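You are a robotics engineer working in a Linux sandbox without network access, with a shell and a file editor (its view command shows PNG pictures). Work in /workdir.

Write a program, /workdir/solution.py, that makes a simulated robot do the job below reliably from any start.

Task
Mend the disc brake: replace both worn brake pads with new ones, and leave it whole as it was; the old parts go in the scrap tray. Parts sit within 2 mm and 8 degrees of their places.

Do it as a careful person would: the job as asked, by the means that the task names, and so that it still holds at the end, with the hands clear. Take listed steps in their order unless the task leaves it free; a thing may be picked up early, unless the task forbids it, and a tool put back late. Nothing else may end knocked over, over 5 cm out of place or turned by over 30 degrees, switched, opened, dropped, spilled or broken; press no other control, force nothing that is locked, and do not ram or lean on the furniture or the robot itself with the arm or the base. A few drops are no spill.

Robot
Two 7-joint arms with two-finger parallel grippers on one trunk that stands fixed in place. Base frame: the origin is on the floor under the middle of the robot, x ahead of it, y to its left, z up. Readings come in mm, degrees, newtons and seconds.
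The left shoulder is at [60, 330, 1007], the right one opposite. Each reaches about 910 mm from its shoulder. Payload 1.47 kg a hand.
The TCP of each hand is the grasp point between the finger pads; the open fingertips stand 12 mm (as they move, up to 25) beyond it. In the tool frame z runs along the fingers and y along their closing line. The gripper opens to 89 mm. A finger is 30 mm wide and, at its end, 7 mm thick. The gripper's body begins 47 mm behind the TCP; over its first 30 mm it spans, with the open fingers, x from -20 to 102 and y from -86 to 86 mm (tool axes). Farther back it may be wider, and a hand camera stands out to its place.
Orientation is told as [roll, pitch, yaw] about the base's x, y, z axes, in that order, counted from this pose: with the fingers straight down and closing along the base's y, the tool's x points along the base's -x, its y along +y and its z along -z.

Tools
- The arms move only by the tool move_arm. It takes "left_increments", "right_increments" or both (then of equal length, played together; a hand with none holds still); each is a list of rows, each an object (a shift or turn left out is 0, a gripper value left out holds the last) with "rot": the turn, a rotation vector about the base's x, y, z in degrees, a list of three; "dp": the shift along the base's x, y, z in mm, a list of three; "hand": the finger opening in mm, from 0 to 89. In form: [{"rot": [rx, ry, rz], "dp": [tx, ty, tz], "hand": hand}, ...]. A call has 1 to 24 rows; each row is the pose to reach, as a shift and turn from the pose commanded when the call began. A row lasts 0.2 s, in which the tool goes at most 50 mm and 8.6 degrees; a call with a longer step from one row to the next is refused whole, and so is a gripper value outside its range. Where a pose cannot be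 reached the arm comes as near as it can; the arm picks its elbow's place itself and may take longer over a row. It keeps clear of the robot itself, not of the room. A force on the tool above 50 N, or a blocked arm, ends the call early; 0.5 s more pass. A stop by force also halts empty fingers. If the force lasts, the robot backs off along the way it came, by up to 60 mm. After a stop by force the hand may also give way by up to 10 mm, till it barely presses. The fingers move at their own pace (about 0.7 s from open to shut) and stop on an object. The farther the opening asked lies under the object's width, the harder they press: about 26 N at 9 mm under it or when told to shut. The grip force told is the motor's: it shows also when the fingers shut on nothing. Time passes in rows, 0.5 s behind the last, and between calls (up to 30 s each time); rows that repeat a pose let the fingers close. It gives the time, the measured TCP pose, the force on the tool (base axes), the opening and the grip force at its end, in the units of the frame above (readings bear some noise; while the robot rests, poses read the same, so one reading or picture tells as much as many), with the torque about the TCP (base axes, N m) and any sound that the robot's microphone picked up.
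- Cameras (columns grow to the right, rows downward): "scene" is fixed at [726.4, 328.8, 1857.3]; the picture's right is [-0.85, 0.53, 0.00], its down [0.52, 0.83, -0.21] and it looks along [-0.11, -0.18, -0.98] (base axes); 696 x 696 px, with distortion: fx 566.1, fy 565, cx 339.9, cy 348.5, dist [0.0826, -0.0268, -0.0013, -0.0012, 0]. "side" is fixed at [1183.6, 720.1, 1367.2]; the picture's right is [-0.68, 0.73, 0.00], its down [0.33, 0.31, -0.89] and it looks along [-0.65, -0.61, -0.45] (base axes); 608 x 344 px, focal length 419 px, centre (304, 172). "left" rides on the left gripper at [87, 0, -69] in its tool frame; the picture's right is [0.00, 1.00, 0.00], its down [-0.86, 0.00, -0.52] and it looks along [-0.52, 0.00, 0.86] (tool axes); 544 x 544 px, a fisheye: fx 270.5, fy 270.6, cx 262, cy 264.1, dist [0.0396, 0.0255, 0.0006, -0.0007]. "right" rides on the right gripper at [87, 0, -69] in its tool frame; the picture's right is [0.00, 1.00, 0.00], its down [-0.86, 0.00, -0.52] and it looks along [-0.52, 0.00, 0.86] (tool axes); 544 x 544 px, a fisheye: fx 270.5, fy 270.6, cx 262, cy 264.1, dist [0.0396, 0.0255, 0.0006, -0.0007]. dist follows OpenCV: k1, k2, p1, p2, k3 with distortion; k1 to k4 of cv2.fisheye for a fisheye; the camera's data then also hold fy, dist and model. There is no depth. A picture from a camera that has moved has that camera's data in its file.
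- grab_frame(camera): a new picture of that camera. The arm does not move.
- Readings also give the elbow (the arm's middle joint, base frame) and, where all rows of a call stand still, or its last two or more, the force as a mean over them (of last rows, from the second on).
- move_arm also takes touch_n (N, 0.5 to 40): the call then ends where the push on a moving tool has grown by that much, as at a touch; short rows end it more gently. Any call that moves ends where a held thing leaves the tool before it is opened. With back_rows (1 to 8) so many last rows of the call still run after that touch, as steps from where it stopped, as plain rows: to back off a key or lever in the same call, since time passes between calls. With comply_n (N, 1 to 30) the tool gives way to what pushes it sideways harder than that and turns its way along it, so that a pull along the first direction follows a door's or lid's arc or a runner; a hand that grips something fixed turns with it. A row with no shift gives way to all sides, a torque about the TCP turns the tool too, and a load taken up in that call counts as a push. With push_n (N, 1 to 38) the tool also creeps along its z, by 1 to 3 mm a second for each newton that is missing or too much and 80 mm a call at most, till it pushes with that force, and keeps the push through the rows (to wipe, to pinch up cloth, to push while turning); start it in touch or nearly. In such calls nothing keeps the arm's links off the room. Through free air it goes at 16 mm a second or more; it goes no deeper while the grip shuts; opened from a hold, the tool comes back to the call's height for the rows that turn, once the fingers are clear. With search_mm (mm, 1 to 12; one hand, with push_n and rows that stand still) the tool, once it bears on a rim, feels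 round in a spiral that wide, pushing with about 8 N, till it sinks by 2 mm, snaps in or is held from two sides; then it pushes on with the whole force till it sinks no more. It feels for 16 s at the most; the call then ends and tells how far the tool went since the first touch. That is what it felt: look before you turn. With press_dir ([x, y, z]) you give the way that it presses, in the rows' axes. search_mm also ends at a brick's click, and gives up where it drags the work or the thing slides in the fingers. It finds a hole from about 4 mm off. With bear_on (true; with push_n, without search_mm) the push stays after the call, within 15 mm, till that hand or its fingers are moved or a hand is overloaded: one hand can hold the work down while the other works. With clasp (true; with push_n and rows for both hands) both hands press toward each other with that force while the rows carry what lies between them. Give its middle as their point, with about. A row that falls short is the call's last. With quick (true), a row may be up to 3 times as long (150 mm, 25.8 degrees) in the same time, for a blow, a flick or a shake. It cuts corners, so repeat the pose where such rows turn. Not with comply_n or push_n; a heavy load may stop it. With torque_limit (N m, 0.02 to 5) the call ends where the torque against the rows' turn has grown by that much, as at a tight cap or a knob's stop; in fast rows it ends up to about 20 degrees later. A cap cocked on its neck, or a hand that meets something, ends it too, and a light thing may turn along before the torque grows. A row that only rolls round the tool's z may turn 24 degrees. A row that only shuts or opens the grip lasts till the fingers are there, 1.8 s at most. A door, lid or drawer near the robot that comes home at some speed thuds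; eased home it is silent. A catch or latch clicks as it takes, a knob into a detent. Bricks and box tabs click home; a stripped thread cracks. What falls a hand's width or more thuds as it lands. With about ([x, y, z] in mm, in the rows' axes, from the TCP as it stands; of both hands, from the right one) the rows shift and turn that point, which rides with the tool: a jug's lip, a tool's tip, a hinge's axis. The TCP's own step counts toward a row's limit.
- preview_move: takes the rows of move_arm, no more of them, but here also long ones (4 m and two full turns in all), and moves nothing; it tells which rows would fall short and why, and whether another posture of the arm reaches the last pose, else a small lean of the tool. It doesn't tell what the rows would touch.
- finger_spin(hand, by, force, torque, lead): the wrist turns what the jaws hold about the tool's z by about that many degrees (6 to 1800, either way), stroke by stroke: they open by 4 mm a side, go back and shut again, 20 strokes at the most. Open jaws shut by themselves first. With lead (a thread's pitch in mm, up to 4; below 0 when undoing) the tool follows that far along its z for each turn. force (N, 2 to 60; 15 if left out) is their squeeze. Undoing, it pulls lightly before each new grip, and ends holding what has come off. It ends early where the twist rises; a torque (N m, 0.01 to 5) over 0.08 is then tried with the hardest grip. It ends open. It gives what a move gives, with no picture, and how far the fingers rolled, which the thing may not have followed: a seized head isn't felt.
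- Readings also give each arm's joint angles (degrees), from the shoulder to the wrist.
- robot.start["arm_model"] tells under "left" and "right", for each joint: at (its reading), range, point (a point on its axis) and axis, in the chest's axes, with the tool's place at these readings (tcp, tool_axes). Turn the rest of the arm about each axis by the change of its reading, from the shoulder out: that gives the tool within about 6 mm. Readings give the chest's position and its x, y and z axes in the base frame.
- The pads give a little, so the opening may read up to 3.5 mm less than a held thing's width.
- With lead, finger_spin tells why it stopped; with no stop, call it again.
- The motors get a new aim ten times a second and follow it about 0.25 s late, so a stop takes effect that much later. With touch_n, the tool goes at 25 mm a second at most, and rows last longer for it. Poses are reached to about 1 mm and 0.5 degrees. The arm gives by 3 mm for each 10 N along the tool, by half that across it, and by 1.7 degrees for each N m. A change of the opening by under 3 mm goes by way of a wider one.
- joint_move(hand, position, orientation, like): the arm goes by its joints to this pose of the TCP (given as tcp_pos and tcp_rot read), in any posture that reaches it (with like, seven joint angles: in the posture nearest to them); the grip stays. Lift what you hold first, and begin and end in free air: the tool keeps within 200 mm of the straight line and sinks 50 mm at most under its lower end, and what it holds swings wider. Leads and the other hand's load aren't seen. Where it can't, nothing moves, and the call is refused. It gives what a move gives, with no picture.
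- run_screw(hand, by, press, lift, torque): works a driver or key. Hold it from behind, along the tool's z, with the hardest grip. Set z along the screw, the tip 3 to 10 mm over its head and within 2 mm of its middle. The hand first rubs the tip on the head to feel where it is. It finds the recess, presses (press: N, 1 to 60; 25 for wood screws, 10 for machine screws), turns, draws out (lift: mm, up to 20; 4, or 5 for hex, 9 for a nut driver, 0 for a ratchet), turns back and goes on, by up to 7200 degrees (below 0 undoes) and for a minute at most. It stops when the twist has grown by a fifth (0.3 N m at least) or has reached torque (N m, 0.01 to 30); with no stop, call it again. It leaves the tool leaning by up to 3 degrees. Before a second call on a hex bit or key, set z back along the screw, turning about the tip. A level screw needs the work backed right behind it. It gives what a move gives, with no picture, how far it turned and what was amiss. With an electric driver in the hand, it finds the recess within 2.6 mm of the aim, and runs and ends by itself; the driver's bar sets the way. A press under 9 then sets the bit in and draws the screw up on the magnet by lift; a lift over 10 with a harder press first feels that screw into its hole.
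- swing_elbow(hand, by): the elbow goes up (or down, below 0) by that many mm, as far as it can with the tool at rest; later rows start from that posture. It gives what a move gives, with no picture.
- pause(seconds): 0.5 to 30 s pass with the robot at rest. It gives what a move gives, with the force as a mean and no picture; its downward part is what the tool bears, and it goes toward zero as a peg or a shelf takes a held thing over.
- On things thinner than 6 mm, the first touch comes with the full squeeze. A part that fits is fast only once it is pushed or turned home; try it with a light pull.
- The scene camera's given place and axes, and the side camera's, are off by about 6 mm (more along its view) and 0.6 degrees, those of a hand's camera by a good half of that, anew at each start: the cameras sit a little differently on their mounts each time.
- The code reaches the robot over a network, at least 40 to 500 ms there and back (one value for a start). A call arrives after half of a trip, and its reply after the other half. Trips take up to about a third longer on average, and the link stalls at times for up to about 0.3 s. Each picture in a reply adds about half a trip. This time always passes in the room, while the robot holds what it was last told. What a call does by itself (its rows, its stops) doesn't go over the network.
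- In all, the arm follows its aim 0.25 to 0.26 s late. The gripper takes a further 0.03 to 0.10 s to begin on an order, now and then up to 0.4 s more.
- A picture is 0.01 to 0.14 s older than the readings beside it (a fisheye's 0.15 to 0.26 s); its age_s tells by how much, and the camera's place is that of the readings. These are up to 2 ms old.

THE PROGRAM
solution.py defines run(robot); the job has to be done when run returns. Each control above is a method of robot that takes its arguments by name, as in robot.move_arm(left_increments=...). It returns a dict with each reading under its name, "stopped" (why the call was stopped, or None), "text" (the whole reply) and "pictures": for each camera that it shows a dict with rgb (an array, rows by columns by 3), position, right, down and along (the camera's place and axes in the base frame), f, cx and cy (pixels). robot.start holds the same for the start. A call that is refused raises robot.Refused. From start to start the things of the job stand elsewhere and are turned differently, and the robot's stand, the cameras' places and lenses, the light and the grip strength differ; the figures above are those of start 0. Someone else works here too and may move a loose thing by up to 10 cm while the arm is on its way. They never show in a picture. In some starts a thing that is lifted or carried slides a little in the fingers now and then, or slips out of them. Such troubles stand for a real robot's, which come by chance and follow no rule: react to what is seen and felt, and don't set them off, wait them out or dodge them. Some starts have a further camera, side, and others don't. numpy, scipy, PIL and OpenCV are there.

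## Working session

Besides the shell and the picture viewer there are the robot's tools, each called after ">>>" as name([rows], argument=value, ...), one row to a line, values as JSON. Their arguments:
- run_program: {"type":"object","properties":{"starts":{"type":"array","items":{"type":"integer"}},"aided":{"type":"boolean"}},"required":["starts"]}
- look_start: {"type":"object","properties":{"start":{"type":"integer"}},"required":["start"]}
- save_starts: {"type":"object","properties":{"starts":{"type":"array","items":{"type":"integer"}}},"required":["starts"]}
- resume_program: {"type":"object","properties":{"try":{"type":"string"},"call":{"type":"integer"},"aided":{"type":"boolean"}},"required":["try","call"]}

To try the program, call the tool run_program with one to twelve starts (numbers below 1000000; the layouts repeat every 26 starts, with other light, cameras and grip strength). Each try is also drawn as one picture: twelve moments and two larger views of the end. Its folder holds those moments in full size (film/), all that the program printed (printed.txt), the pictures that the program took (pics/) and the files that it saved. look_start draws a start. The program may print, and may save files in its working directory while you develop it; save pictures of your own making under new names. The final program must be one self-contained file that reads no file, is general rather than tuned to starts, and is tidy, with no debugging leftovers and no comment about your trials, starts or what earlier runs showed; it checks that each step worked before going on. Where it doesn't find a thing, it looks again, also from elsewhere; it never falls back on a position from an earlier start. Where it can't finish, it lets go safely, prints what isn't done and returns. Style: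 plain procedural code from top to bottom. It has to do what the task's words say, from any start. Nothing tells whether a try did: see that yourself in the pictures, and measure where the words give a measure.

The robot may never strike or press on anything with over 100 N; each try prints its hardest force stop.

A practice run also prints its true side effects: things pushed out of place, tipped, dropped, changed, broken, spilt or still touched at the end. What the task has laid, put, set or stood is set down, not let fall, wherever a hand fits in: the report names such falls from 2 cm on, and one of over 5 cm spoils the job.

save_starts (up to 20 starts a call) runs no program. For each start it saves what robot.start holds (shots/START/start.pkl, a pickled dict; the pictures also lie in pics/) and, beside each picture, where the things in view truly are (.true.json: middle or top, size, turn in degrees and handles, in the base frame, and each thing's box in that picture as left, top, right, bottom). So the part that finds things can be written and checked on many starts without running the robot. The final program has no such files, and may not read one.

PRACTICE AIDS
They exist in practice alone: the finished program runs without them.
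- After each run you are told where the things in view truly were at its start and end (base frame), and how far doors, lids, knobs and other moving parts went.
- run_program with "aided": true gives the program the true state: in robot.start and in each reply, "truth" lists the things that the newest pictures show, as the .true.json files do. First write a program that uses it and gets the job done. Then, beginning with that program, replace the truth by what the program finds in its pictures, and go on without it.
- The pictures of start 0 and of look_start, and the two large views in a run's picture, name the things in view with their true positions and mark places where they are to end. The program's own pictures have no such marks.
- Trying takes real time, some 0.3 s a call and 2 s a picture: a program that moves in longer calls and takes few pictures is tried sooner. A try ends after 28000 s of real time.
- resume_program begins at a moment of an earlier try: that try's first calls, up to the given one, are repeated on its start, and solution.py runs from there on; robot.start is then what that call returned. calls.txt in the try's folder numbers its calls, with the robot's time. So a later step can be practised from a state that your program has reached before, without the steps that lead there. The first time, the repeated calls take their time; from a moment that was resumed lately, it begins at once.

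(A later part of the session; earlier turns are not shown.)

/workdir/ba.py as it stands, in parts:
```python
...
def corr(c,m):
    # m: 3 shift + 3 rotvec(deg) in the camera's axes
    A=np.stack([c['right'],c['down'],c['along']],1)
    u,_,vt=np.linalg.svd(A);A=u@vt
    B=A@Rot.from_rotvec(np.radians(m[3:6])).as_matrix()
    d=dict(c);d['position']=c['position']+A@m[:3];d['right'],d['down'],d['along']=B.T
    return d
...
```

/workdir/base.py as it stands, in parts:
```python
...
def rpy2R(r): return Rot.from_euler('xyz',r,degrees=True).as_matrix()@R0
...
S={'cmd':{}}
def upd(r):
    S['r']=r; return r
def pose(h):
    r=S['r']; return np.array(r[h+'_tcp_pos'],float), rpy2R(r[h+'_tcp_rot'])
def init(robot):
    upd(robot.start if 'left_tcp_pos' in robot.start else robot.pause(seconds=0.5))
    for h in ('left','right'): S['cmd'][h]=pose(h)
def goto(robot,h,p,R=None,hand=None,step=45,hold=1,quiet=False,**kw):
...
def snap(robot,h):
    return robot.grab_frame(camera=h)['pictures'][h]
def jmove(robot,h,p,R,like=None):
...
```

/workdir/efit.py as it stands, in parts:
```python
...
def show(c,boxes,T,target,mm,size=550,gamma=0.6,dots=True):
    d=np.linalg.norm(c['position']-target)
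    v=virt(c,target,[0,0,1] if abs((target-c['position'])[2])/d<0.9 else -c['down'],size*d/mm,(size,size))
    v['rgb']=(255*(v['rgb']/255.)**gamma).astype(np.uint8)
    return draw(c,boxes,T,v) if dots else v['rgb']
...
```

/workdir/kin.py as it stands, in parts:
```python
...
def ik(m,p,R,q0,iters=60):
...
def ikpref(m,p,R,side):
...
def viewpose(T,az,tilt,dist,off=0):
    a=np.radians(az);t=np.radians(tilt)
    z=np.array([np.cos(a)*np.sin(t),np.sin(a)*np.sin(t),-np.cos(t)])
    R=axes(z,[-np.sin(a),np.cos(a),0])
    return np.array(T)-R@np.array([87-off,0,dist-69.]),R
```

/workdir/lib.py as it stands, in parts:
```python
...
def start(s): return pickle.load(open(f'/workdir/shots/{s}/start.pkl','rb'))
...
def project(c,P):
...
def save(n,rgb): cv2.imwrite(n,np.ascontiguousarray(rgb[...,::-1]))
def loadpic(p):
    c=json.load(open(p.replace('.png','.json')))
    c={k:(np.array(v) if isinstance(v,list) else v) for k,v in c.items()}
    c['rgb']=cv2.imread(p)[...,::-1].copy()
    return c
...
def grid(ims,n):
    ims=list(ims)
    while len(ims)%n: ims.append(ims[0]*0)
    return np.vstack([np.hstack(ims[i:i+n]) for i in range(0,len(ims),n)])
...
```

View /workdir/v/a.png

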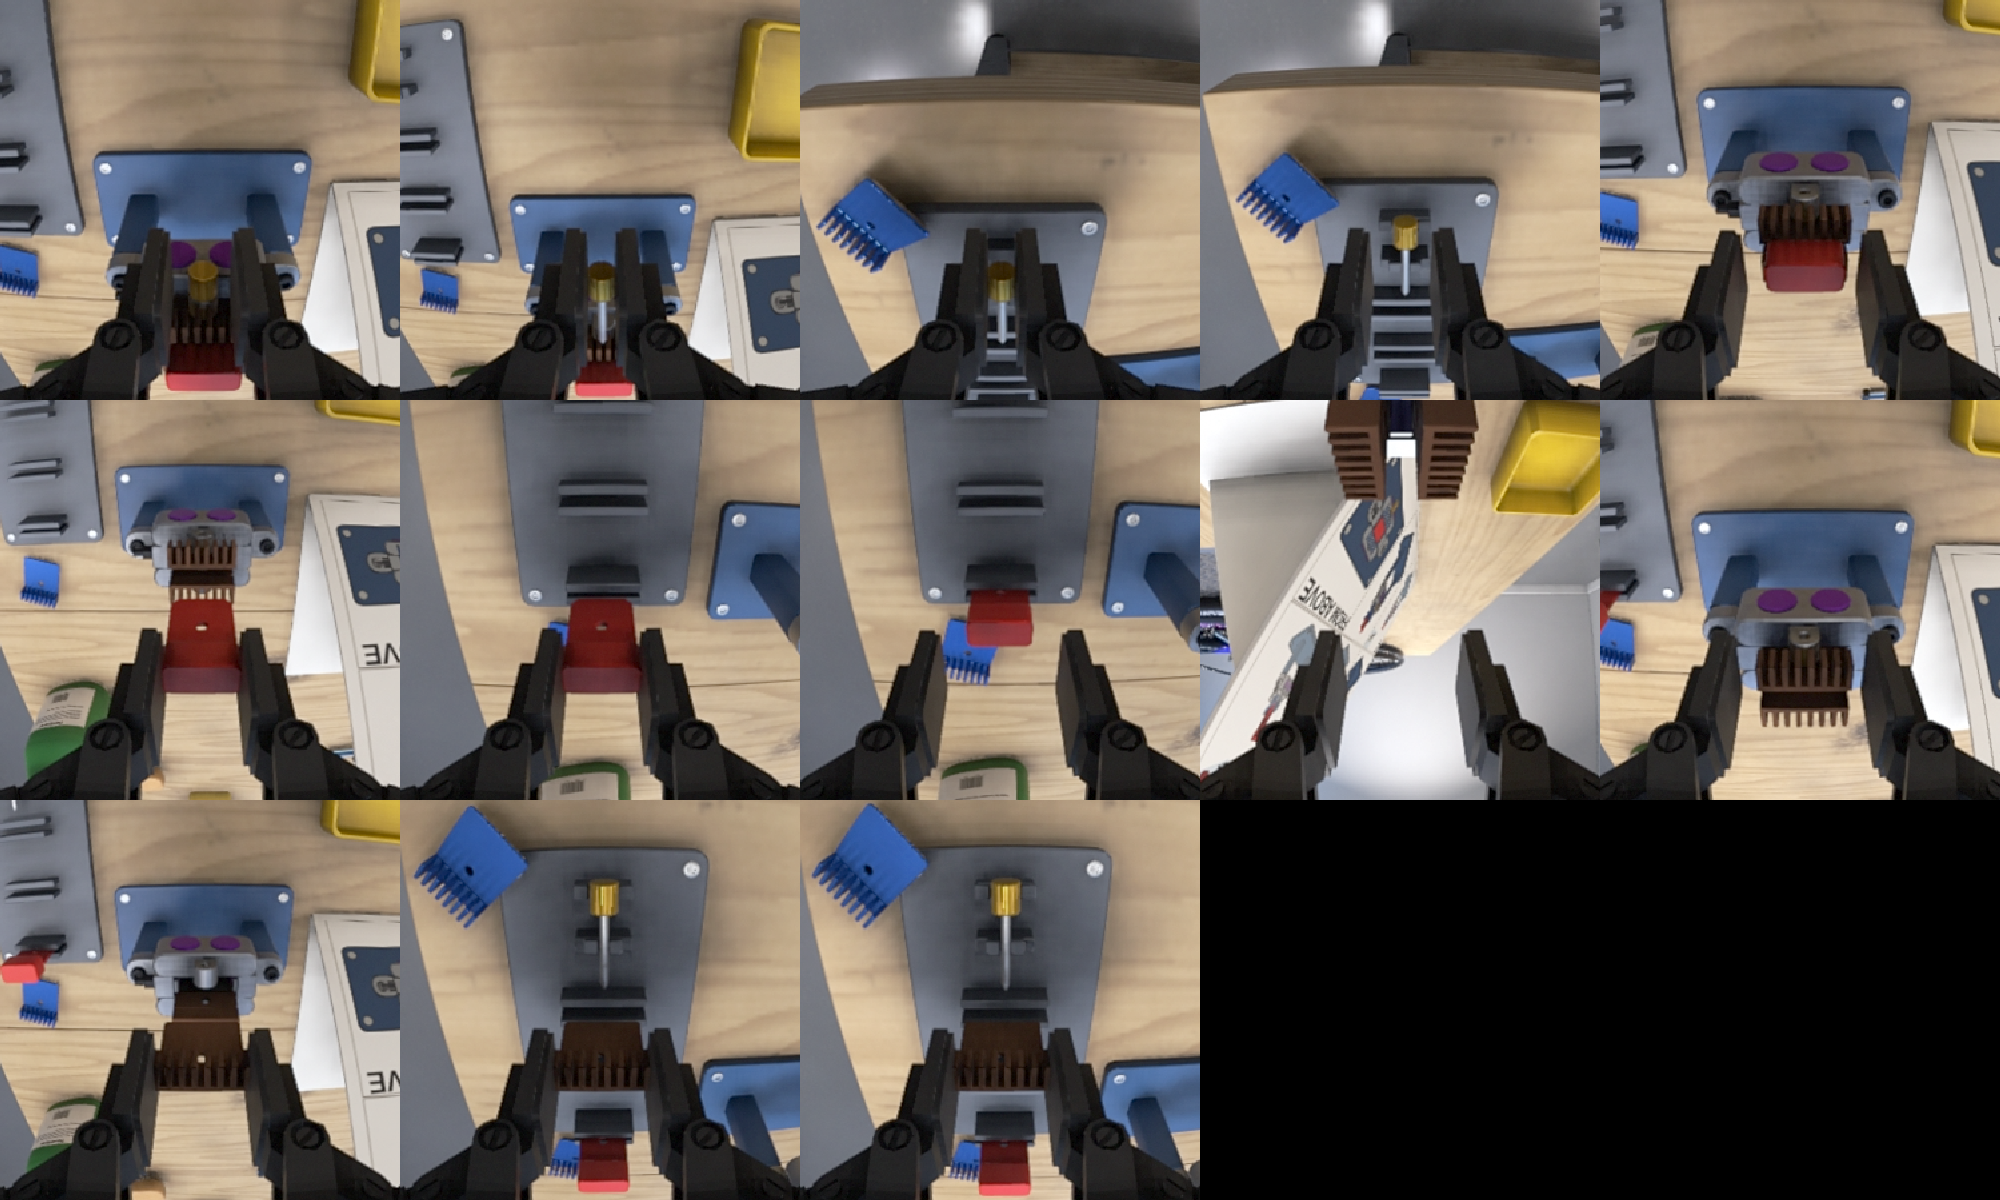

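```bash
cd /workdir; cat base.py kin.py > solution.py; cat >> solution.py <<'E'
import pickle
def run(robot):
    init(robot); M=robot.start['arm_model']
    h='right'; log=[]
    goto(robot,'left',[250,330,1280])
    P=np.array([480,-50,900.]); R=rpy2R([0,0,0])
    goto(robot,h,P+[0,0,100],R)
    def rec(tag,pic=False):
        r=S['r']; c=snap(robot,h) if pic else None
        log.append((tag,S['cmd'][h][0].copy(),pose(h),r[h+'_joint angles'],c,r['t']))
        print(tag,S['cmd'][h][0]-P,'err',pose(h)[0]-S['cmd'][h][0],r[h+'_tcp_rot'],r[h+'_joint angles'],None if c is None else c['position']-pose(h)[0],r['t'])
    goto(robot,h,P,R,hold=0,quiet=True); rec('arrive')
    for i in range(3): upd(robot.pause(seconds=0.5)); rec('pause',i==2)
    for i in range(3): goto(robot,h,None,hold=1,quiet=True); rec('zero',i==2)
    for i in range(1,9): goto(robot,h,P+[0.25*i,0,0],hold=1,quiet=True); rec('x',True)
    for i in range(7,-1,-1): goto(robot,h,P+[0.25*i,0,0],hold=1,quiet=True); rec('xb',i%4==0)
    for i in range(1,11): goto(robot,h,P+[0,0,-1.0*i],hold=1,quiet=True); rec('z',i%3==0)
    for i in range(4):
        goto(robot,h,P+[0,0,30],hold=1,quiet=True);goto(robot,h,P,hold=1,quiet=True); rec('rep',True)
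    for i in range(4):
        goto(robot,h,P+[0,0,10],hold=1,quiet=True);goto(robot,h,P,step=1,hold=1,quiet=True); rec('slow')
    for i in range(4):
        goto(robot,h,P+[0,0,10],hold=1,quiet=True);jmove(robot,h,P,R,S['r'][h+'_joint angles']); rec('jm',True)
    pickle.dump(log,open('log.pkl','wb'))
E
```

```text
(no output)
```

>>> run_program(starts=[6])

```text
start 6: the program ran to its end; ended at 80 s after 82 calls; force stops 0; side effects: none; picture: runs/008_start6/film.png
truly, at the start (base frame, mm): pad spacer middle [550.0, 10.0, 920.0], turned -90.0 degrees; new brake pad middle [400.0, -171.0, 833.0], turned 40.0 degrees; new brake pad middle [612.0, -136.0, 827.0], turned 74.0 degrees; pad pin middle [544.0, 10.0, 915.0], turned -90.0 degrees; worn brake pad middle [560.0, 10.0, 911.0], turned -90.0 degrees; worn brake pad middle [540.0, 10.0, 911.0], turned 90.0 degrees; scrap top [435.0, 145.0, 824.0], turned -90.0 degrees; scrap tray middle [435.0, 145.0, 835.0], turned -90.0 degrees; leaflet middle [626.0, 304.0, 953.0], turned -89.0 degrees
truly, at the end (base frame, mm): pad spacer middle [550.0, 10.0, 920.0], turned -90.0 degrees; new brake pad middle [400.0, -171.0, 833.0], turned 40.0 degrees; new brake pad middle [612.0, -136.0, 827.0], turned 74.0 degrees; pad pin middle [544.0, 10.0, 915.0], turned -90.0 degrees; worn brake pad middle [560.0, 10.0, 911.0], turned -90.0 degrees; worn brake pad middle [540.0, 10.0, 911.0], turned 90.0 degrees; scrap top [435.0, 145.0, 824.0], turned -90.0 degrees; scrap tray middle [435.0, 145.0, 835.0], turned -90.0 degrees; spray bottle middle [770.0, -140.0, 932.0], turned 110.0 degrees; spray bottle trigger middle [780.0, -169.0, 1000.0], turned to -0.0 degrees (shut 0.0, open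 20.0); leaflet middle [626.0, 304.0, 953.0], turned -89.0 degrees; parts brush middle [910.0, -90.0, 837.0], turned -80.0 degrees
truly, parts that move: spray bottle trigger turns from 0 (shut) to 20 (open) degrees: -0 at the start, -0 to -0 on the way, -0 at the end
8 0.4 0.9] [0.0, 0.0, 0.0] [69.0, 14.1, -37.5, 115.3, 10.6, 53.9, -153.9] None 41.3
z [ 0.  0. -8.] err [0.3 0.1 0.6] [0.0, 0.0, 0.0] [69.0, 14.1, -37.5, 115.6, 10.6, 53.6, -153.9] None 42.4
z [ 0.  0. -9.] err [ 0.3  0.3 -0.3] [0.0, 0.0, 0.0] [68.9, 14.3, -37.4, 115.7, 10.7, 53.4, -154.0] [-87.   -0.7  69. ] 43.5
z [  0.   0. -10.] err [0.3 0.3 0.7] [0.0, 0.0, 0.0] [68.9, 14.3, -37.4, 115.7, 10.7, 53.4, -154.0] None 44.9
rep [0. 0. 0.] err [ 0.3 -0.9  2.2] [0.0, 0.0, 0.0] [67.9, 12.9, -36.3, 115.0, 9.4, 54.9, -153.2] [-86.9  -0.4  68.4] 47.0
rep [0. 0. 0.] err [ 2.1 -0.5  2.5] [0.0, 0.0, 0.0] [69.6, 13.6, -38.4, 114.5, 10.3, 55.2, -153.8] [-86.9  -0.7  68.8] 49.5
rep [0. 0. 0.] err [0.5 1.  1.2] [0.0, 0.0, 0.0] [68.7, 13.4, -37.1, 114.7, 9.8, 55.0, -153.3] [-86.7  -0.6  68.9] 51.9
rep [0. 0. 0.] err [-0.4  1.5  0.4] [0.0, 0.0, 0.0] [67.7, 13.1, -35.9, 114.9, 9.4, 54.8, -152.9] [-86.9  -0.4  69.2] 54.3
slow [0. 0. 0.] err [-0.2  0.6  0.9] [0.0, 0.0, 0.0] [67.3, 13.0, -35.5, 115.0, 9.2, 54.7, -152.9] None 58.6
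slow [0. 0. 0.] err [ 1.  -0.4  0.1] [0.0, 0.0, 0.0] [69.7, 13.6, -38.4, 115.0, 10.3, 54.8, -153.8] None 62.5
slow [0. 0. 0.] err [-0.1  0.6  0.2] [0.0, 0.0, 0.0] [69.5, 13.4, -37.9, 115.1, 10.1, 54.7, -153.5] None 66.5
slow [0. 0. 0.] err [-0.1  0.   0. ] [0.0, 0.0, 0.0] [69.1, 13.3, -37.6, 115.1, 9.9, 54.7, -153.5] None 70.4
right jmove [480. -50. 900.] err [0.1 0.4 0.4] [0. 0. 0.] [68.7, 13.3, -37.1, 115.0, 9.9, 54.8, -153.4] [69.2, 12.2, -37.6, 114.4, 9.0, 56.1, -152.8] None 1.0
jm [0. 0. 0.] err [0.1 0.4 0.4] [0.0, 0.0, 0.0] [68.7, 13.3, -37.1, 115.0, 9.9, 54.8, -153.4] [-86.7  -0.7  68.5] 72.5
right jmove [480. -50. 900.] err [ 0.4  0.2 -0.5] [0. 0. 0.] [65.1, 12.8, -33.2, 115.1, 8.6, 54.5, -152.5] [68.8, 12.1, -37.2, 114.6, 8.8, 56.1, -152.7] None 1.0
jm [0. 0. 0.] err [ 0.4  0.2 -0.5] [0.0, 0.0, 0.0] [65.1, 12.8, -33.2, 115.1, 8.6, 54.5, -152.5] [-87.   -0.8  68.9] 74.8
right jmove [480. -50. 900.] err [0.4 0.  0.3] [0. 0. 0.] [64.8, 12.7, -32.9, 115.0, 8.4, 54.6, -152.4] [65.1, 11.9, -33.3, 114.4, 7.9, 55.9, -152.0] None 1.0
jm [0. 0. 0.] err [0.4 0.  0.3] [0.0, 0.0, 0.0] [64.8, 12.7, -32.9, 115.0, 8.4, 54.6, -152.4] [-87.   -0.5  68.5] 77.1
right jmove [480. -50. 900.] err [ 0.3 -0.5 -0.4] [ 0.   0.  -0.1] [64.4, 12.6, -32.5, 115.1, 8.3, 54.5, -152.3] [64.8, 11.6, -32.9, 114.4, 7.6, 56.0, -151.8] None 0.9000000000000057
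jm [0. 0. 0.] err [ 0.3 -0.5 -0.4] [0.0, 0.0, -0.1] [64.4, 12.6, -32.5, 115.1, 8.3, 54.5, -152.3] [-86.9  -0.5  68.7] 79.4
```

```bash
cd /workdir; ls runs/008_start6; cat > t1.py <<'E'
from ba import *
np.set_printoptions(precision=2,suppress=True,linewidth=170,sign=' ',floatmode='fixed')
log=pickle.load(open(glob.glob('runs/008_start6/**/log.pkl',recursive=True)[0],'rb'))
m=np.load('m006.npy')
P=np.array([480,-50,900.])
ref=None
for tag,cmd,(p,R),q,c,t in log:
    s=''
    if c is not None:
        c=corr(c,m)
        if ref is None:
            ref=c;g=cv2.cvtColor(c['rgb'],cv2.COLOR_RGB2GRAY)
            mask=np.zeros_like(g);mask[60:270,60:480]=255
            f0=cv2.goodFeaturesToTrack(g,150,0.01,6,mask=mask)
            X=(f0[:,0]-[c['cx'],c['cy']])/[c['f'],c['fy']]
            u=cv2.fisheye.undistortPoints(X[None].astype(float),np.eye(3),c['dist'])[0]
            D=c['along']+u[:,:1]*c['right']+u[:,1:]*c['down'];W=c['position']+D*((824-c['position'][2])/D[:,2])[:,None]
            keep=W[:,0]>360;W=W[keep];f0=f0[keep];p0=p
        f1,st,_=cv2.calcOpticalFlowPyrLK(g,cv2.cvtColor(c['rgb'],cv2.COLOR_RGB2GRAY),f0,None)
        def f(x):
            d=dict(ref);d['position']=ref['position']+x
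            return (project(d,W)-f1[:,0]).ravel()
        x=least_squares(f,np.zeros(3),loss='cauchy',f_scale=.2).x
        s=f"seen-tcp {x-(p-p0)} seen-cam {x-(c['position']-ref['position'])}"
    print(f'{tag:6s}',cmd-P,'err',p-cmd,s)
E
python3 t1.py
```

```text
calls.txt
film
film.png
log.pkl
pics
printed.txt
solution.py
arrive [ 0.00  0.00  0.00] err [ 0.90  1.10  0.10] 
pause  [ 0.00  0.00  0.00] err [ 0.50  1.50  0.10] 
pause  [ 0.00  0.00  0.00] err [ 0.50  1.50  0.10] 
pause  [ 0.00  0.00  0.00] err [ 0.50  1.50  0.10] seen-tcp [ 0.00  0.00  0.00] seen-cam [ 0.00  0.00  0.00]
zero   [ 0.00  0.00  0.00] err [ 0.50  1.50  0.10] 
zero   [ 0.00  0.00  0.00] err [ 0.50  1.50  0.10] 
zero   [ 0.00  0.00  0.00] err [ 0.50  1.50  0.10] seen-tcp [ 0.01 -0.01  0.04] seen-cam [ 0.01 -0.01  0.04]
x      [ 0.25  0.00  0.00] err [ 0.15  1.50 -0.90] seen-tcp [ 0.04 -0.02 -0.05] seen-cam [ 0.04 -0.12  0.05]
x      [ 0.50  0.00  0.00] err [ 0.90  2.10  0.20] seen-tcp [-0.08  0.02 -0.06] seen-cam [ 0.02  0.22  0.04]
x      [ 0.75  0.00  0.00] err [-0.25  1.80 -0.70] seen-tcp [-0.08 -0.24 -0.13] seen-cam [ 0.02  0.06 -0.13]
x      [ 1.00  0.00  0.00] err [-0.50  1.70 -0.70] seen-tcp [-0.09 -0.19 -0.28] seen-cam [-0.09  0.01 -0.28]
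x      [ 1.25  0.00  0.00] err [-0.15  0.90 -0.90] seen-tcp [-0.02 -0.28 -0.07] seen-cam [-0.12  0.02 -0.17]
x      [ 1.50  0.00  0.00] err [-0.50  0.90 -0.90] seen-tcp [ 0.09 -0.28 -0.00] seen-cam [-0.01  0.02 -0.10]
x      [ 1.75  0.00  0.00] err [-0.75  0.90 -0.90] seen-tcp [ 0.04 -0.35 -0.33] seen-cam [-0.06 -0.05 -0.43]
x      [ 2.00  0.00  0.00] err [-0.60  0.10 -0.80] seen-tcp [ 0.35 -0.44 -0.50] seen-cam [ 0.26 -0.34 -0.40]
xb     [ 1.75  0.00  0.00] err [-0.95  0.80  0.40] 
xb     [ 1.50  0.00  0.00] err [-0.20  0.20 -0.10] 
xb     [ 1.25  0.00  0.00] err [ 0.35 -0.10 -0.10] 
xb     [ 1.00  0.00  0.00] err [ 0.70  0.00  1.00] seen-tcp [ 0.06 -0.25  0.28] seen-cam [ 0.16 -0.15  0.08]
xb     [ 0.75  0.00  0.00] err [ 0.95  0.00  0.90] 
xb     [ 0.50  0.00  0.00] err [-0.10  0.50  1.20] 
xb     [ 0.25  0.00  0.00] err [ 0.15  0.40  1.20] 
xb     [ 0.00  0.00  0.00] err [ 0.50  0.40  1.20] seen-tcp [ 0.06 -0.18 -0.06] seen-cam [ 0.06 -0.28  0.14]
z      [ 0.00  0.00 -1.00] err [-0.40 -0.30  0.10] 
z      [ 0.00  0.00 -2.00] err [ 0.50  0.50  1.20] 
z      [ 0.00  0.00 -3.00] err [ 0.50  0.20  0.90] seen-tcp [ 0.03 -0.03 -0.03] seen-cam [ 0.03 -0.33 -0.03]
z      [ 0.00  0.00 -4.00] err [ 0.60  0.50  0.90] 
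z      [ 0.00  0.00 -5.00] err [ 0.70  0.50  1.00] 
z      [ 0.00  0.00 -6.00] err [ 0.50  0.30  0.90] seen-tcp [-0.05 -0.05 -0.08] seen-cam [ 0.05  0.15  0.02]
z      [ 0.00  0.00 -7.00] err [ 0.80  0.40  0.90] 
z      [ 0.00  0.00 -8.00] err [ 0.30  0.10  0.60] 
z      [ 0.00  0.00 -9.00] err [ 0.30  0.30 -0.30] seen-tcp [-0.19 -0.20 -0.38] seen-cam [-0.09  0.00 -0.58]
z      [  0.00   0.00 -10.00] err [ 0.30  0.30  0.70] 
rep    [ 0.00  0.00  0.00] err [ 0.30 -0.90  2.20] seen-tcp [ 0.22 -0.49 -0.05] seen-cam [ 0.22 -0.59  0.34]
rep    [ 0.00  0.00  0.00] err [ 2.10 -0.50  2.50] seen-tcp [ 0.17 -0.14  0.01] seen-cam [ 0.17  0.06  0.00]
rep    [ 0.00  0.00  0.00] err [ 0.50  1.00  1.20] seen-tcp [ 0.05 -0.20  0.05] seen-cam [-0.15 -0.10 -0.05]
rep    [ 0.00  0.00  0.00] err [-0.40  1.50  0.40] seen-tcp [-0.26 -0.07  0.10] seen-cam [-0.26 -0.17 -0.30]
slow   [ 0.00  0.00  0.00] err [-0.20  0.60  0.90] 
slow   [ 0.00  0.00  0.00] err [ 1.00 -0.40  0.10] 
slow   [ 0.00  0.00  0.00] err [-0.10  0.60  0.20] 
slow   [ 0.00  0.00  0.00] err [-0.10  0.00  0.00] 
jm     [ 0.00  0.00  0.00] err [ 0.10  0.40  0.40] seen-tcp [ 0.14 -0.60 -0.49] seen-cam [-0.06 -0.40 -0.19]
jm     [ 0.00  0.00  0.00] err [ 0.40  0.20 -0.50] seen-tcp [-0.07 -0.56 -0.06] seen-cam [ 0.03 -0.27 -0.16]
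jm     [ 0.00  0.00  0.00] err [ 0.40  0.00  0.30] seen-tcp [-0.09 -0.36 -0.16] seen-cam [ 0.01 -0.36  0.14]
jm     [ 0.00  0.00  0.00] err [ 0.30 -0.50 -0.40] seen-tcp [-0.15 -0.22 -0.06] seen-cam [-0.15 -0.23  0.03]
```

```bash
cd /workdir; tail -4 runs/007_start6/calls.txt; cat base.py kin.py > solution.py; cat >> solution.py <<'E'
import pickle
def run(robot):
    init(robot); M=pickle.load(open('/workdir/shots/6/start.pkl','rb'))['arm_model'] if 'arm_model' not in robot.start else robot.start['arm_model']
    h='right'
    O=np.array([550,9.3,0.]); R=rpy2R([0,0,0])
    def view(T,az,tilt,dist,off=10):
        p,R=viewpose(O+T,az,tilt,dist,off)
        q=ikpref(M[h],p,R,-1)
        if q is None: print('no ik',T,az,tilt); return
        up=p+[0,0,max(0,1020-p[2])]
        q2,ok=ik(M[h],up,R,q)
        if ok: jmove(robot,h,up,R,q2)
        else: print('no up'); return
        goto(robot,h,p,R,hold=3,quiet=True); snap(robot,h); print('view',T,az,tilt)
        goto(robot,h,up,R,quiet=True)
    def home(p):
        jmove(robot,h,O+p,R,ikpref(M[h],O+p,R,-1))
    def down(z,n=4):
        p=S['cmd'][h][0].copy();p[2]=z
        goto(robot,h,p,step=1.5,touch_n=n); r=upd(robot.pause(seconds=0.5)); print('DOWN',pose(h)[0]-O,r[h+'_contact_force'])
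    def lift(dz,step=45):
        goto(robot,h,S['cmd'][h][0]+[0,0,dz],step=step,hold=2)
    lift(2)
    goto(robot,h,O+[-92,-125,900],R); down(896.5)
    goto(robot,h,O+[-86,-125,896.5],step=0.5,touch_n=2);goto(robot,h,None,hold=3)
    down(878)
    goto(robot,h,None,hand=46,hold=3); lift(30); snap(robot,h); lift(100)
    home([10,0,1030])
    view([0,0,910],90,45,90,10)
    view([0,0,910],-90,0,100,0)
    home([10,0,1030])
    goto(robot,h,O+[10,0,946],hand=46,hold=3)
    goto(robot,h,None,hand=15,hold=3)
    lift(45,5); lift(10); snap(robot,h)
    goto(robot,h,O+[-36,-125,1000]);goto(robot,h,O+[-36,-125,905]);down(896.5)
    goto(robot,h,O+[-30,-125,896.5],step=0.5,touch_n=2);goto(robot,h,None,hold=3)
    down(878)
    goto(robot,h,None,hand=46,hold=3); lift(30); snap(robot,h); lift(100)
    view([0,0,905],0,0,90,0)
    view([0,0,905],0,0,90,50)
    view([0,0,905],0,45,90,10)
    view([0,0,905],90,45,90,10)
    view([0,0,905],90,0,90,0)
    view([0,0,905],180,0,90,50)
    view([0,0,905],45,40,90,10)
    view([-65,-125,850],90,50,110,10)
    view([-65,-125,850],45,45,110,10)
    view([-85,-125,850],0,50,100,10)
    view([5,-125,860],90,50,100,10)
    view([-65,-125,860],0,0,110,10)
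    view([62,-146,826],0,0,100,10)
    view([62,-146,826],74,45,90,10)
    view([62,-146,826],-20,45,100,10)
E
```

```text
76 108.3 s grab_frame
77 110.2 s move_arm
78 111.4 s pause
79 111.6 s grab_frame
```

>>> resume_program(try="007_start6", call=78)

```text
start 6: the program ran to its end; ended at 278 s after 99 calls; force stops 0; side effects: none; picture: runs/009_start6/film.png
truly, at the start (base frame, mm): pad spacer middle [550.0, 10.0, 920.0], turned -90.0 degrees; new brake pad middle [400.0, -171.0, 833.0], turned 40.0 degrees; new brake pad middle [612.0, -136.0, 827.0], turned 74.0 degrees; pad pin middle [544.0, 10.0, 915.0], turned -90.0 degrees; worn brake pad middle [560.0, 10.0, 911.0], turned -90.0 degrees; worn brake pad middle [540.0, 10.0, 911.0], turned 90.0 degrees; scrap top [435.0, 145.0, 824.0], turned -90.0 degrees; scrap tray middle [435.0, 145.0, 835.0], turned -90.0 degrees; leaflet middle [626.0, 304.0, 953.0], turned -89.0 degrees
truly, at the end (base frame, mm): pad spacer middle [555.0, -116.0, 854.0], turned -90.0 degrees; new brake pad middle [400.0, -171.0, 833.0], turned 40.0 degrees; new brake pad middle [612.0, -136.0, 827.0], turned 74.0 degrees; pad pin middle [429.0, -115.0, 842.0], turned -90.0 degrees; worn brake pad middle [517.0, -116.0, 849.0], turned -90.0 degrees; worn brake pad middle [459.0, -115.0, 848.0], turned 90.0 degrees; scrap top [435.0, 145.0, 824.0], turned -90.0 degrees; spray bottle trigger middle [780.0, -169.0, 1000.0], turned to -0.0 degrees (shut 0.0, open 20.0); spray bottle middle [770.0, -140.0, 932.0], turned 110.0 degrees; parts brush middle [910.0, -90.0, 837.0], turned -80.0 degrees; scrap tray middle [435.0, 145.0, 835.0], turned -90.0 degrees
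truly, parts that move: spray bottle trigger turns from 0 (shut) to 20 (open) degrees: -0 at the start, -0 to -0 on the way, -0 at the end; sliding jaw slides from 0 (shut) to 125 (open) mm: 0 at the start, 0 to 0 on the way, 0 at the end
8, 13.9, -2.7, 102.5, 52.9, 53.7, 87.4] [ 27.71  13.88  -1.37 102.4   52.36  53.61  87.66] None 4.599999999999994
view [0, 0, 905] 90 45
right jmove [ 550.    96.3 1020. ] err [0.2 0.4 0.1] [-0.1 -0.2 -0.2] [41.5, 40.2, -0.8, 51.0, 0.3, 88.7, 131.1] [ 41.07  40.23  -0.1   51.02   0.07  88.74 131.  ] None 2.0
view [0, 0, 905] 90 0
right jmove [ 513.     9.3 1020. ] err [ 0.2 -0.4  0. ] [ 0.2 -0.1 -0.1] [35.2, 17.4, 1.9, 86.0, -0.5, 76.3, 37.2] [37.18 17.63 -0.43 85.7   0.14 76.67 36.74] None 2.700000000000017
view [0, 0, 905] 180 0
right jmove [ 582.2   41.5 1020. ] err [-0.3  0.1  0.2] [0.05 0.05 0.06] [42.2, 9.2, -7.1, 113.8, 23.1, 18.8, 151.1] [ 38.77   9.16  -3.61 113.95  21.63  18.49 152.23] None 3.1999999999999886
view [0, 0, 905] 45 40
right jmove [ 485.   -97.6 1020. ] err [ 0.   0.4 -0.1] [-0.1   0.06 -0.12] [11.6, -5.7, -1.9, 126.1, 56.8, 63.9, 71.2] [ 11.13  -5.68  -1.53 126.01  56.87  64.15  70.97] None 2.5
view [-65, -125, 850] 90 50
right jmove [ 503.   -97.7 1020. ] err [-0.3  0.5 -0.1] [0.22 0.08 0.21] [22.7, -17.0, 5.0, 142.1, 51.7, 17.4, 118.2] [ 24.59 -17.09   3.36 142.31  50.16  16.74 119.41] None 1.799999999999983
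view [-65, -125, 850] 45 45
right jmove [ 490.7 -115.7 1020. ] err [0.5 0.1 0.2] [ 0.  -0.   0.1] [30.4, -20.3, -0.1, 144.1, -66.8, 24.8, -94.8] [ 30.73 -20.35  -0.43 144.14 -66.92  24.97 -94.69] None 5.099999999999994
view [-85, -125, 850] 0 50
right jmove [ 555.  -90. 1020.] err [-0.1 -0.5 -0.2] [ 0.    0.06 -0.22] [14.3, 7.3, -5.8, 111.1, 56.7, 66.3, 72.1] [  9.54   7.32  -0.73 111.04  56.14  65.91  72.29] None 4.100000000000023
view [5, -125, 860] 90 50
right jmove [ 562.  -115.7 1020. ] err [-0.1 -0.5 -0.2] [0.1 0.1 0.1] [21.6, 13.4, 1.6, 91.5, -0.2, 75.1, -156.9] [  22.73   13.38    0.44   91.5    -0.1    75.11 -156.81] None 5.400000000000006
view [-65, -125, 860] 0 0
right jmove [ 689.  -136.7 1020. ] err [-0.2 -0.5 -0.5] [0.1 0.2 0.1] [15.8, 44.3, 2.7, 44.3, -1.7, 91.7, -162.4] [  16.75   44.06    0.75   44.55   -0.51   91.38 -162.72] None 1.8000000000000114
view [62, -146, 826] 0 0
right jmove [ 622.9  -98.6 1020. ] err [-0.4 -0.3  0.1] [ 0.06  0.2  -0.19] [17.4, 11.7, -6.9, 105.3, 53.9, 53.5, 87.0] [ 13.94  11.66  -3.14 105.32  53.12  52.97  87.2 ] None 5.7999999999999545
view [62, -146, 826] 74 45
right jmove [ 642.6 -147.8 1020. ] err [-0.1  0.8  0.8] [ 0.13 -0.05  0.04] [18.4, 7.0, 6.2, 112.9, -54.8, 38.0, -97.6] [ 20.68   7.02   3.74 112.98 -54.53  37.9  -97.69] None 4.600000000000023
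view [62, -146, 826] -20 45
```

```bash
cd /workdir; grep -av "TXT stopped\|jmove" runs/009_start6/printed.txt | sed -E 's/\[[-0-9., ]{35,}\] F/F/' | cut -c1-170 | head -32; cat > t1.py <<'E'
from efit import *
fs=sorted(glob.glob('runs/009_start6/pics/*right.png'));print([f[-13:-10] for f in fs])
m=np.load('m006.npy');O=np.array([550,9.3,0])
C=[corr(loadpic(f),m) for f in fs][-20:]
save('v/a.png',grid([show(C[i],None,None,O+[0,0,908],70,600,0.55,False) for i in (1,2,5,6,7,8,9,10,11)],3))
E
python3 t1.py
```

```text
right goto [ 462.4 -116.5  900.2] err [0.7 0.6 0. ] [-0.  -0.1  0.1] F [0.2, 0.2, -0.8] T [0.04, -0.01, 0.0] w 34.1 28.2 111.3
right goto [ 458.  -115.7  900. ] err [ 0.3  1.2 -0.5] [-0.   0.1  0.3] F [-0.1, 0.2, -0.3] T [-0.03, 0.02, -0.02] w 34.1 27.6 112.4
right goto [ 458.  -115.7  896.5] err [-0.2  0.5  0.2] [-0.   0.1  0.3] F [-0.3, 1.0, 0.0] T [0.01, 0.0, -0.02] w 34.1 27.8 113.9
DOWN [ -92.1 -124.4  896.8] [-0.2, 0.2, 0.2]
stopped stopped in row 10 (right hand): the force on the tool changed by as much as was asked; the commanded pose now lies on the row's line, as far along as the tool got
right goto [ 464.  -115.7  896.5] err [-2.5  0.7  0.3] [-0.   0.1  0.3] F [-0.2, 0.1, -0.3] T [0.02, 0.04, -0.03] w 34.1 28.0 117.8
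right goto [ 461.5 -115.   896.8] err [0. 0. 0.] [0. 0. 0.] F [-0.7, 0.1, 0.3] T [0.0, 0.02, 0.0] w 34.1 27.9 119.3
stopped stopped in row 11 (right hand): the force on the tool changed by as much as was asked; the commanded pose now lies on the row's line, as far along as the tool got
right goto [ 461.5 -115.   878. ] err [ 0.1 -0.2  5.4] [0. 0. 0.] F [-0.8, -0.3, 0.5] T [-0.05, 0.04, 0.0] w 34.1 27.5 122.3
DOWN [ -88.4 -124.6  883.4] [-0.6, 0.9, -0.4]
right goto [ 461.6 -115.2  883.4] err [ 0.5  0.5 -0.1] [0. 0. 0.] F [-0.7, 0.0, -0.1] T [0.01, -0.01, 0.0] w 45.9 0.1 125.2
right goto [ 461.6 -115.2  913.4] err [-0.9  0.7 -0.8] [0. 0. 0.] F [1.3, 0.0, -0.3] T [0.02, 0.01, 0.02] w 45.9 0.1 126.5
right goto [ 461.6 -115.2 1013.4] err [-2.8 -0.7  0.3] [0. 0. 0.] F [0.1, -0.1, 0.2] T [0.02, -0.02, 0.02] w 45.9 0.1 128.4
view [0, 0, 910] 90 45
view [0, 0, 910] -90 0
right goto [560.    9.3 946. ] err [-1.9  0.5 -1. ] [-0.1  0.  -0.1] F [-0.1, 0.1, 0.3] T [-0.02, 0.02, -0.03] w 45.9 0.0 150.1
right goto [560.    9.3 946. ] err [-1.9  0.6 -0.7] [-0.1  0.  -0.1] F [0.3, 1.0, 0.3] T [0.02, 0.02, 0.0] w 33.9 27.4 151.9
right goto [560.    9.3 991. ] err [ 0.3  0.2 -0.4] [-0.1  0.  -0.1] F [-0.4, 0.9, 0.1] T [0.04, 0.0, -0.03] w 33.9 28.0 154.8
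right goto [ 560.     9.3 1001. ] err [0.3 0.1 0.3] [-0.1  0.  -0.1] F [0.1, -0.8, 0.4] T [-0.02, 0.03, -0.01] w 33.9 27.6 156.1
right goto [ 514.  -115.7 1000. ] err [ 1.3 -4.   1.2] [-0.1  0.  -0.1] F [0.1, 0.3, -0.3] T [-0.01, -0.01, 0.0] w 33.9 27.7 158.0
right goto [ 514.  -115.7  905. ] err [0.1 0.3 0.3] [-0.1  0.  -0.1] F [-0.8, -0.5, 0.1] T [0.0, -0.02, 0.02] w 33.9 28.2 159.5
right goto [ 514.  -115.7  896.5] err [-0.3 -0.2 -0.1] [-0.1  0.  -0.1] F [-0.6, -0.6, -0.1] T [0.01, 0.02, -0.02] w 33.9 28.0 161.6
DOWN [ -36.2 -125.1  896.6] [-0.5, -0.3, -0.1]
stopped stopped in row 6 (right hand): the force on the tool changed by as much as was asked; the commanded pose now lies on the row's line, as far along as the tool got
right goto [ 520.  -115.7  896.5] err [-4.6  1.1 -0.1] [-0.1  0.1 -0.1] F [-1.1, 1.2, -0.2] T [0.0, 0.09, 0.04] w 33.9 28.3 164.7
right goto [ 515.4 -114.6  896.4] err [0. 0. 0.] [0. 0. 0.] F [-1.2, 0.6, -0.5] T [-0.01, 0.04, 0.01] w 33.9 27.9 166.2
stopped stopped in row 12 (right hand): the force on the tool changed by as much as was asked; the commanded pose now lies on the row's line, as far along as the tool got
right goto [ 515.4 -114.6  878. ] err [-0.3 -1.1  5.5] [-0.  -0.1  0. ] F [-0.6, 0.4, 0.0] T [0.01, 0.01, 0.02] w 33.9 27.2 169.3
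DOWN [ -34.9 -125.   883.5] [-0.8, 0.4, -0.2]
right goto [ 515.1 -115.7  883.5] err [0. 0. 0.] [0. 0. 0.] F [-0.5, 0.6, 0.1] T [-0.01, 0.0, 0.01] w 46.0 0.0 172.2
right goto [ 515.1 -115.7  913.5] err [0.9 0.7 0.1] [0. 0. 0.] F [0.0, -0.7, -2.0] T [-0.01, -0.01, -0.01] w 46.0 0.1 173.4
right goto [ 515.1 -115.7 1013.5] err [ 0.7  0.8 -0.1] [0. 0. 0.] F [-0.4, -0.4, -0.6] T [-0.01, -0.02, -0.01] w 46.0 0.1 175.4
['110', '116', '121', '129', '141', '146', '151', '155', '160', '164', '169', '173', '178', '182', '187', '191', '196', '200', '205', '209']
```

View /workdir/v/a.png

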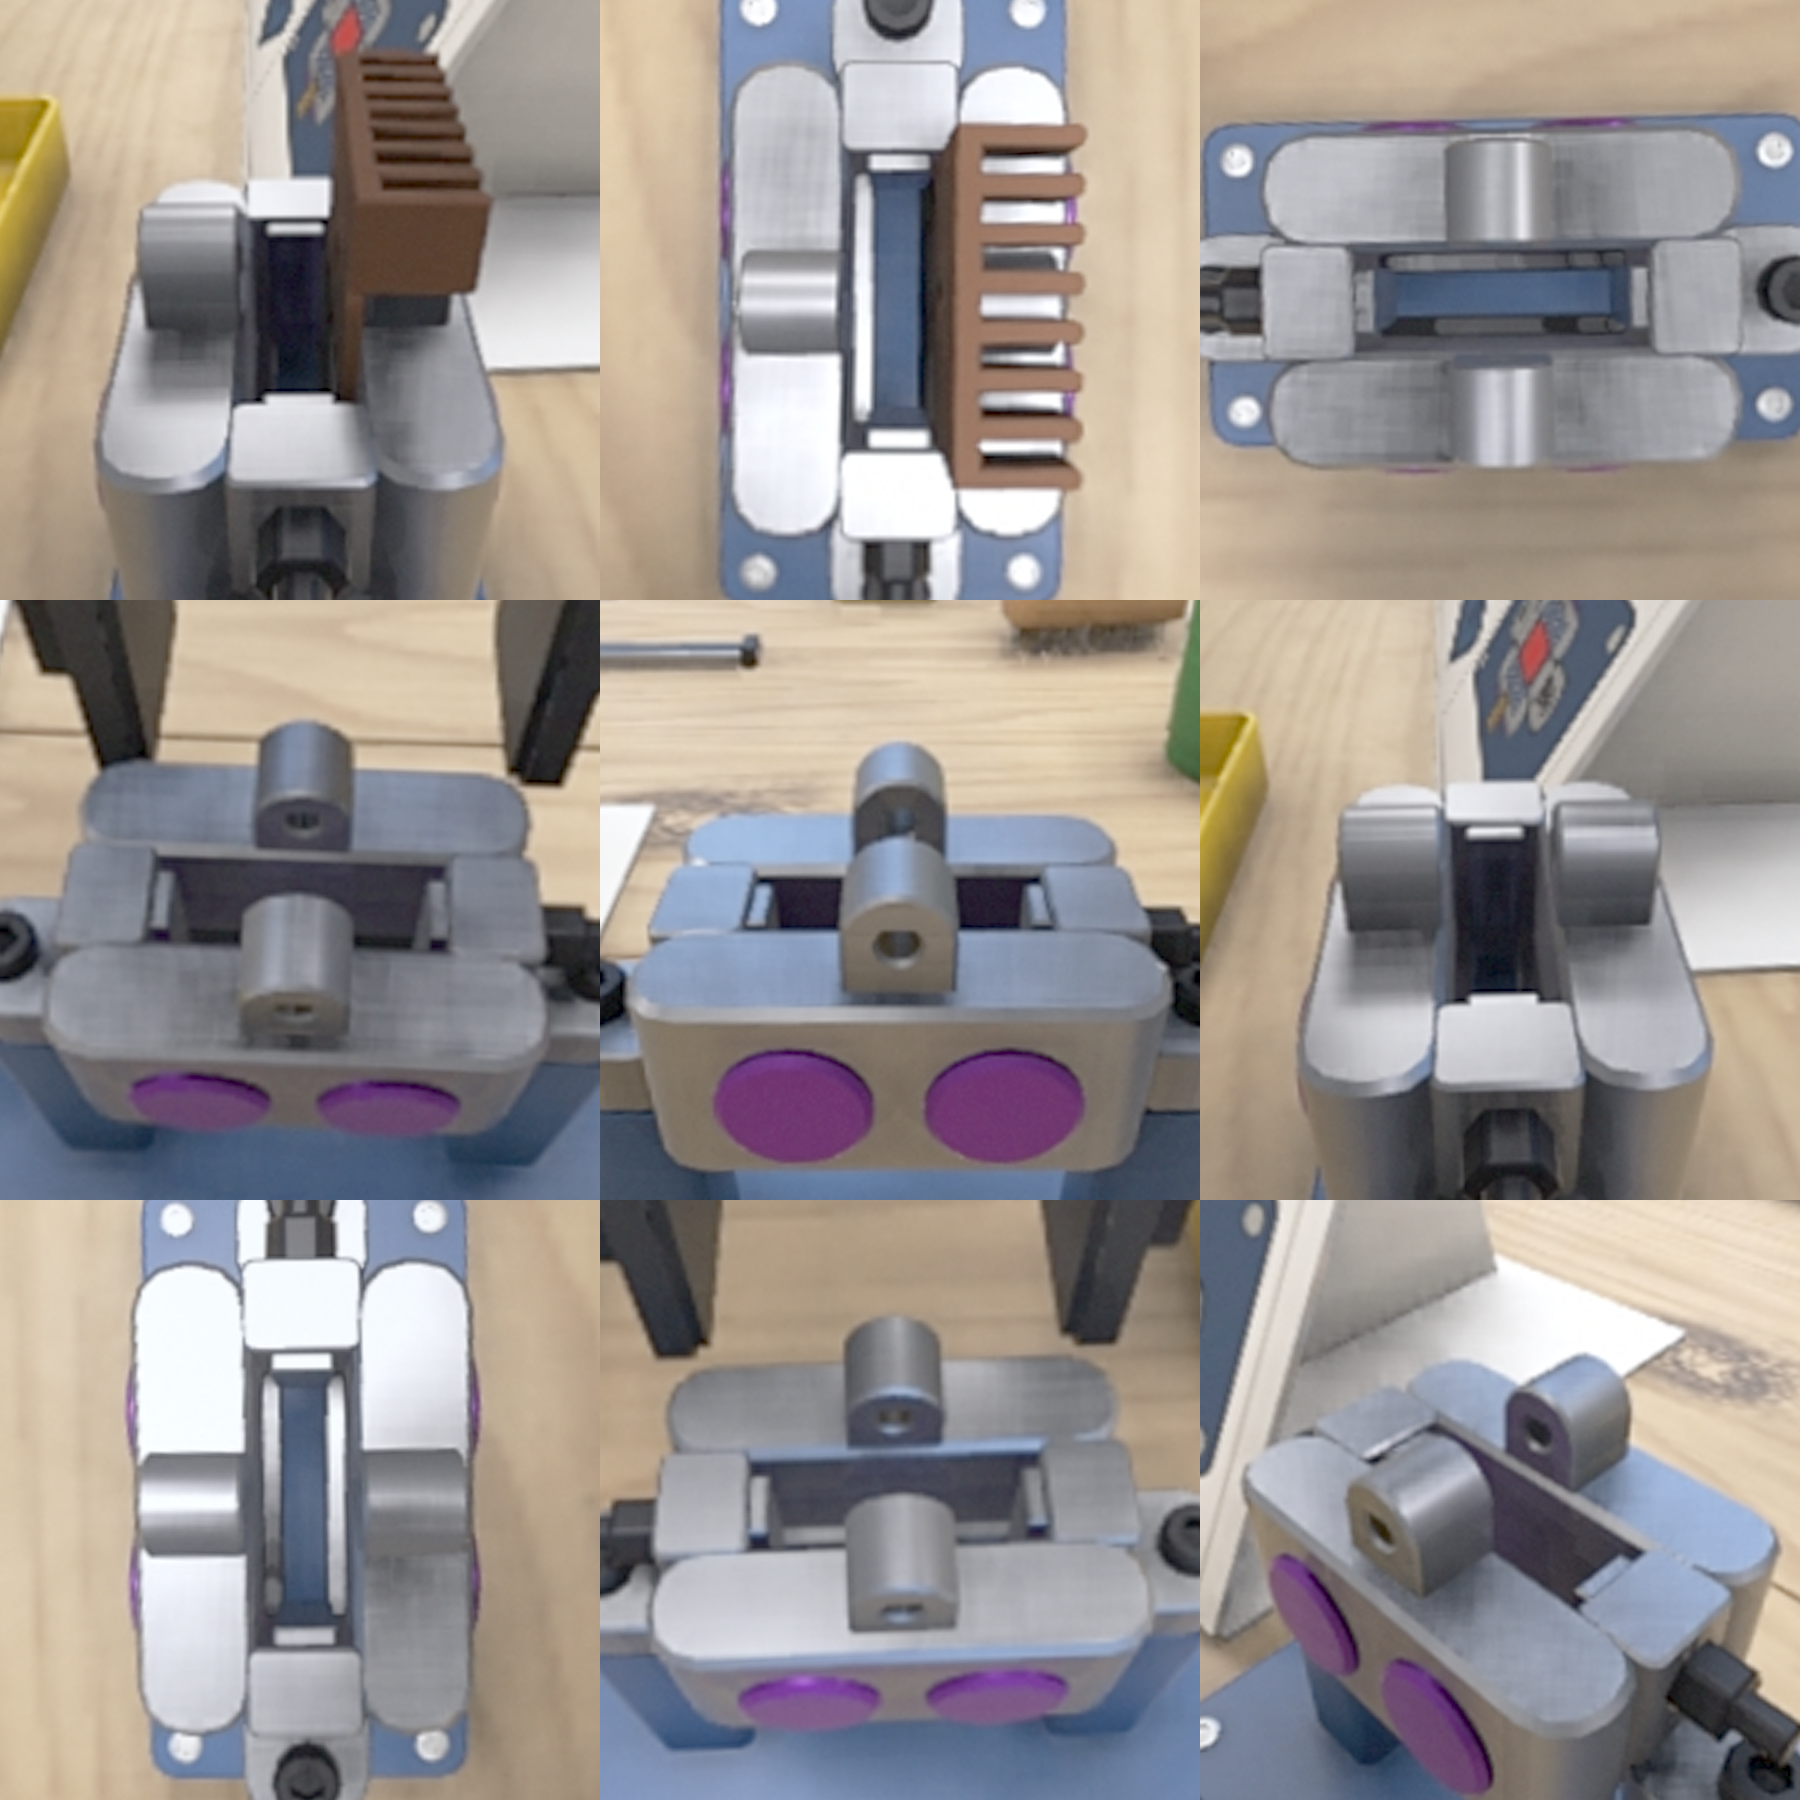

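```bash
cd /workdir; cat > t1.py <<'E'
from efit import *
fs=sorted(glob.glob('runs/009_start6/pics/*right.png'))
m=np.load('m006.npy');O=np.array([550,9.3,0])
C=[corr(loadpic(f),m) for f in fs][-20:]
L=lambda n: corr(loadpic(f'runs/007_start6/pics/{n:03d}_right.png'),m)
ims=[show(C[i],None,None,O+T,mm,600,0.5,False) for i,T,mm in ((12,[-62,-125,848],90),(13,[-62,-125,848],90),(14,[-100,-125,845],70),(15,[0,-125,855],70),(17,[62,-146,826],60),(18,[62,-146,826],60),(19,[62,-146,826],60),(3,[10,0,966],60))]
ims.append(show(L(45),None,None,O+[0,0,975],60,600,0.5,False))
save('v/a.png',grid(ims,3))
E
python3 t1.py
```

```text
(no output)
```

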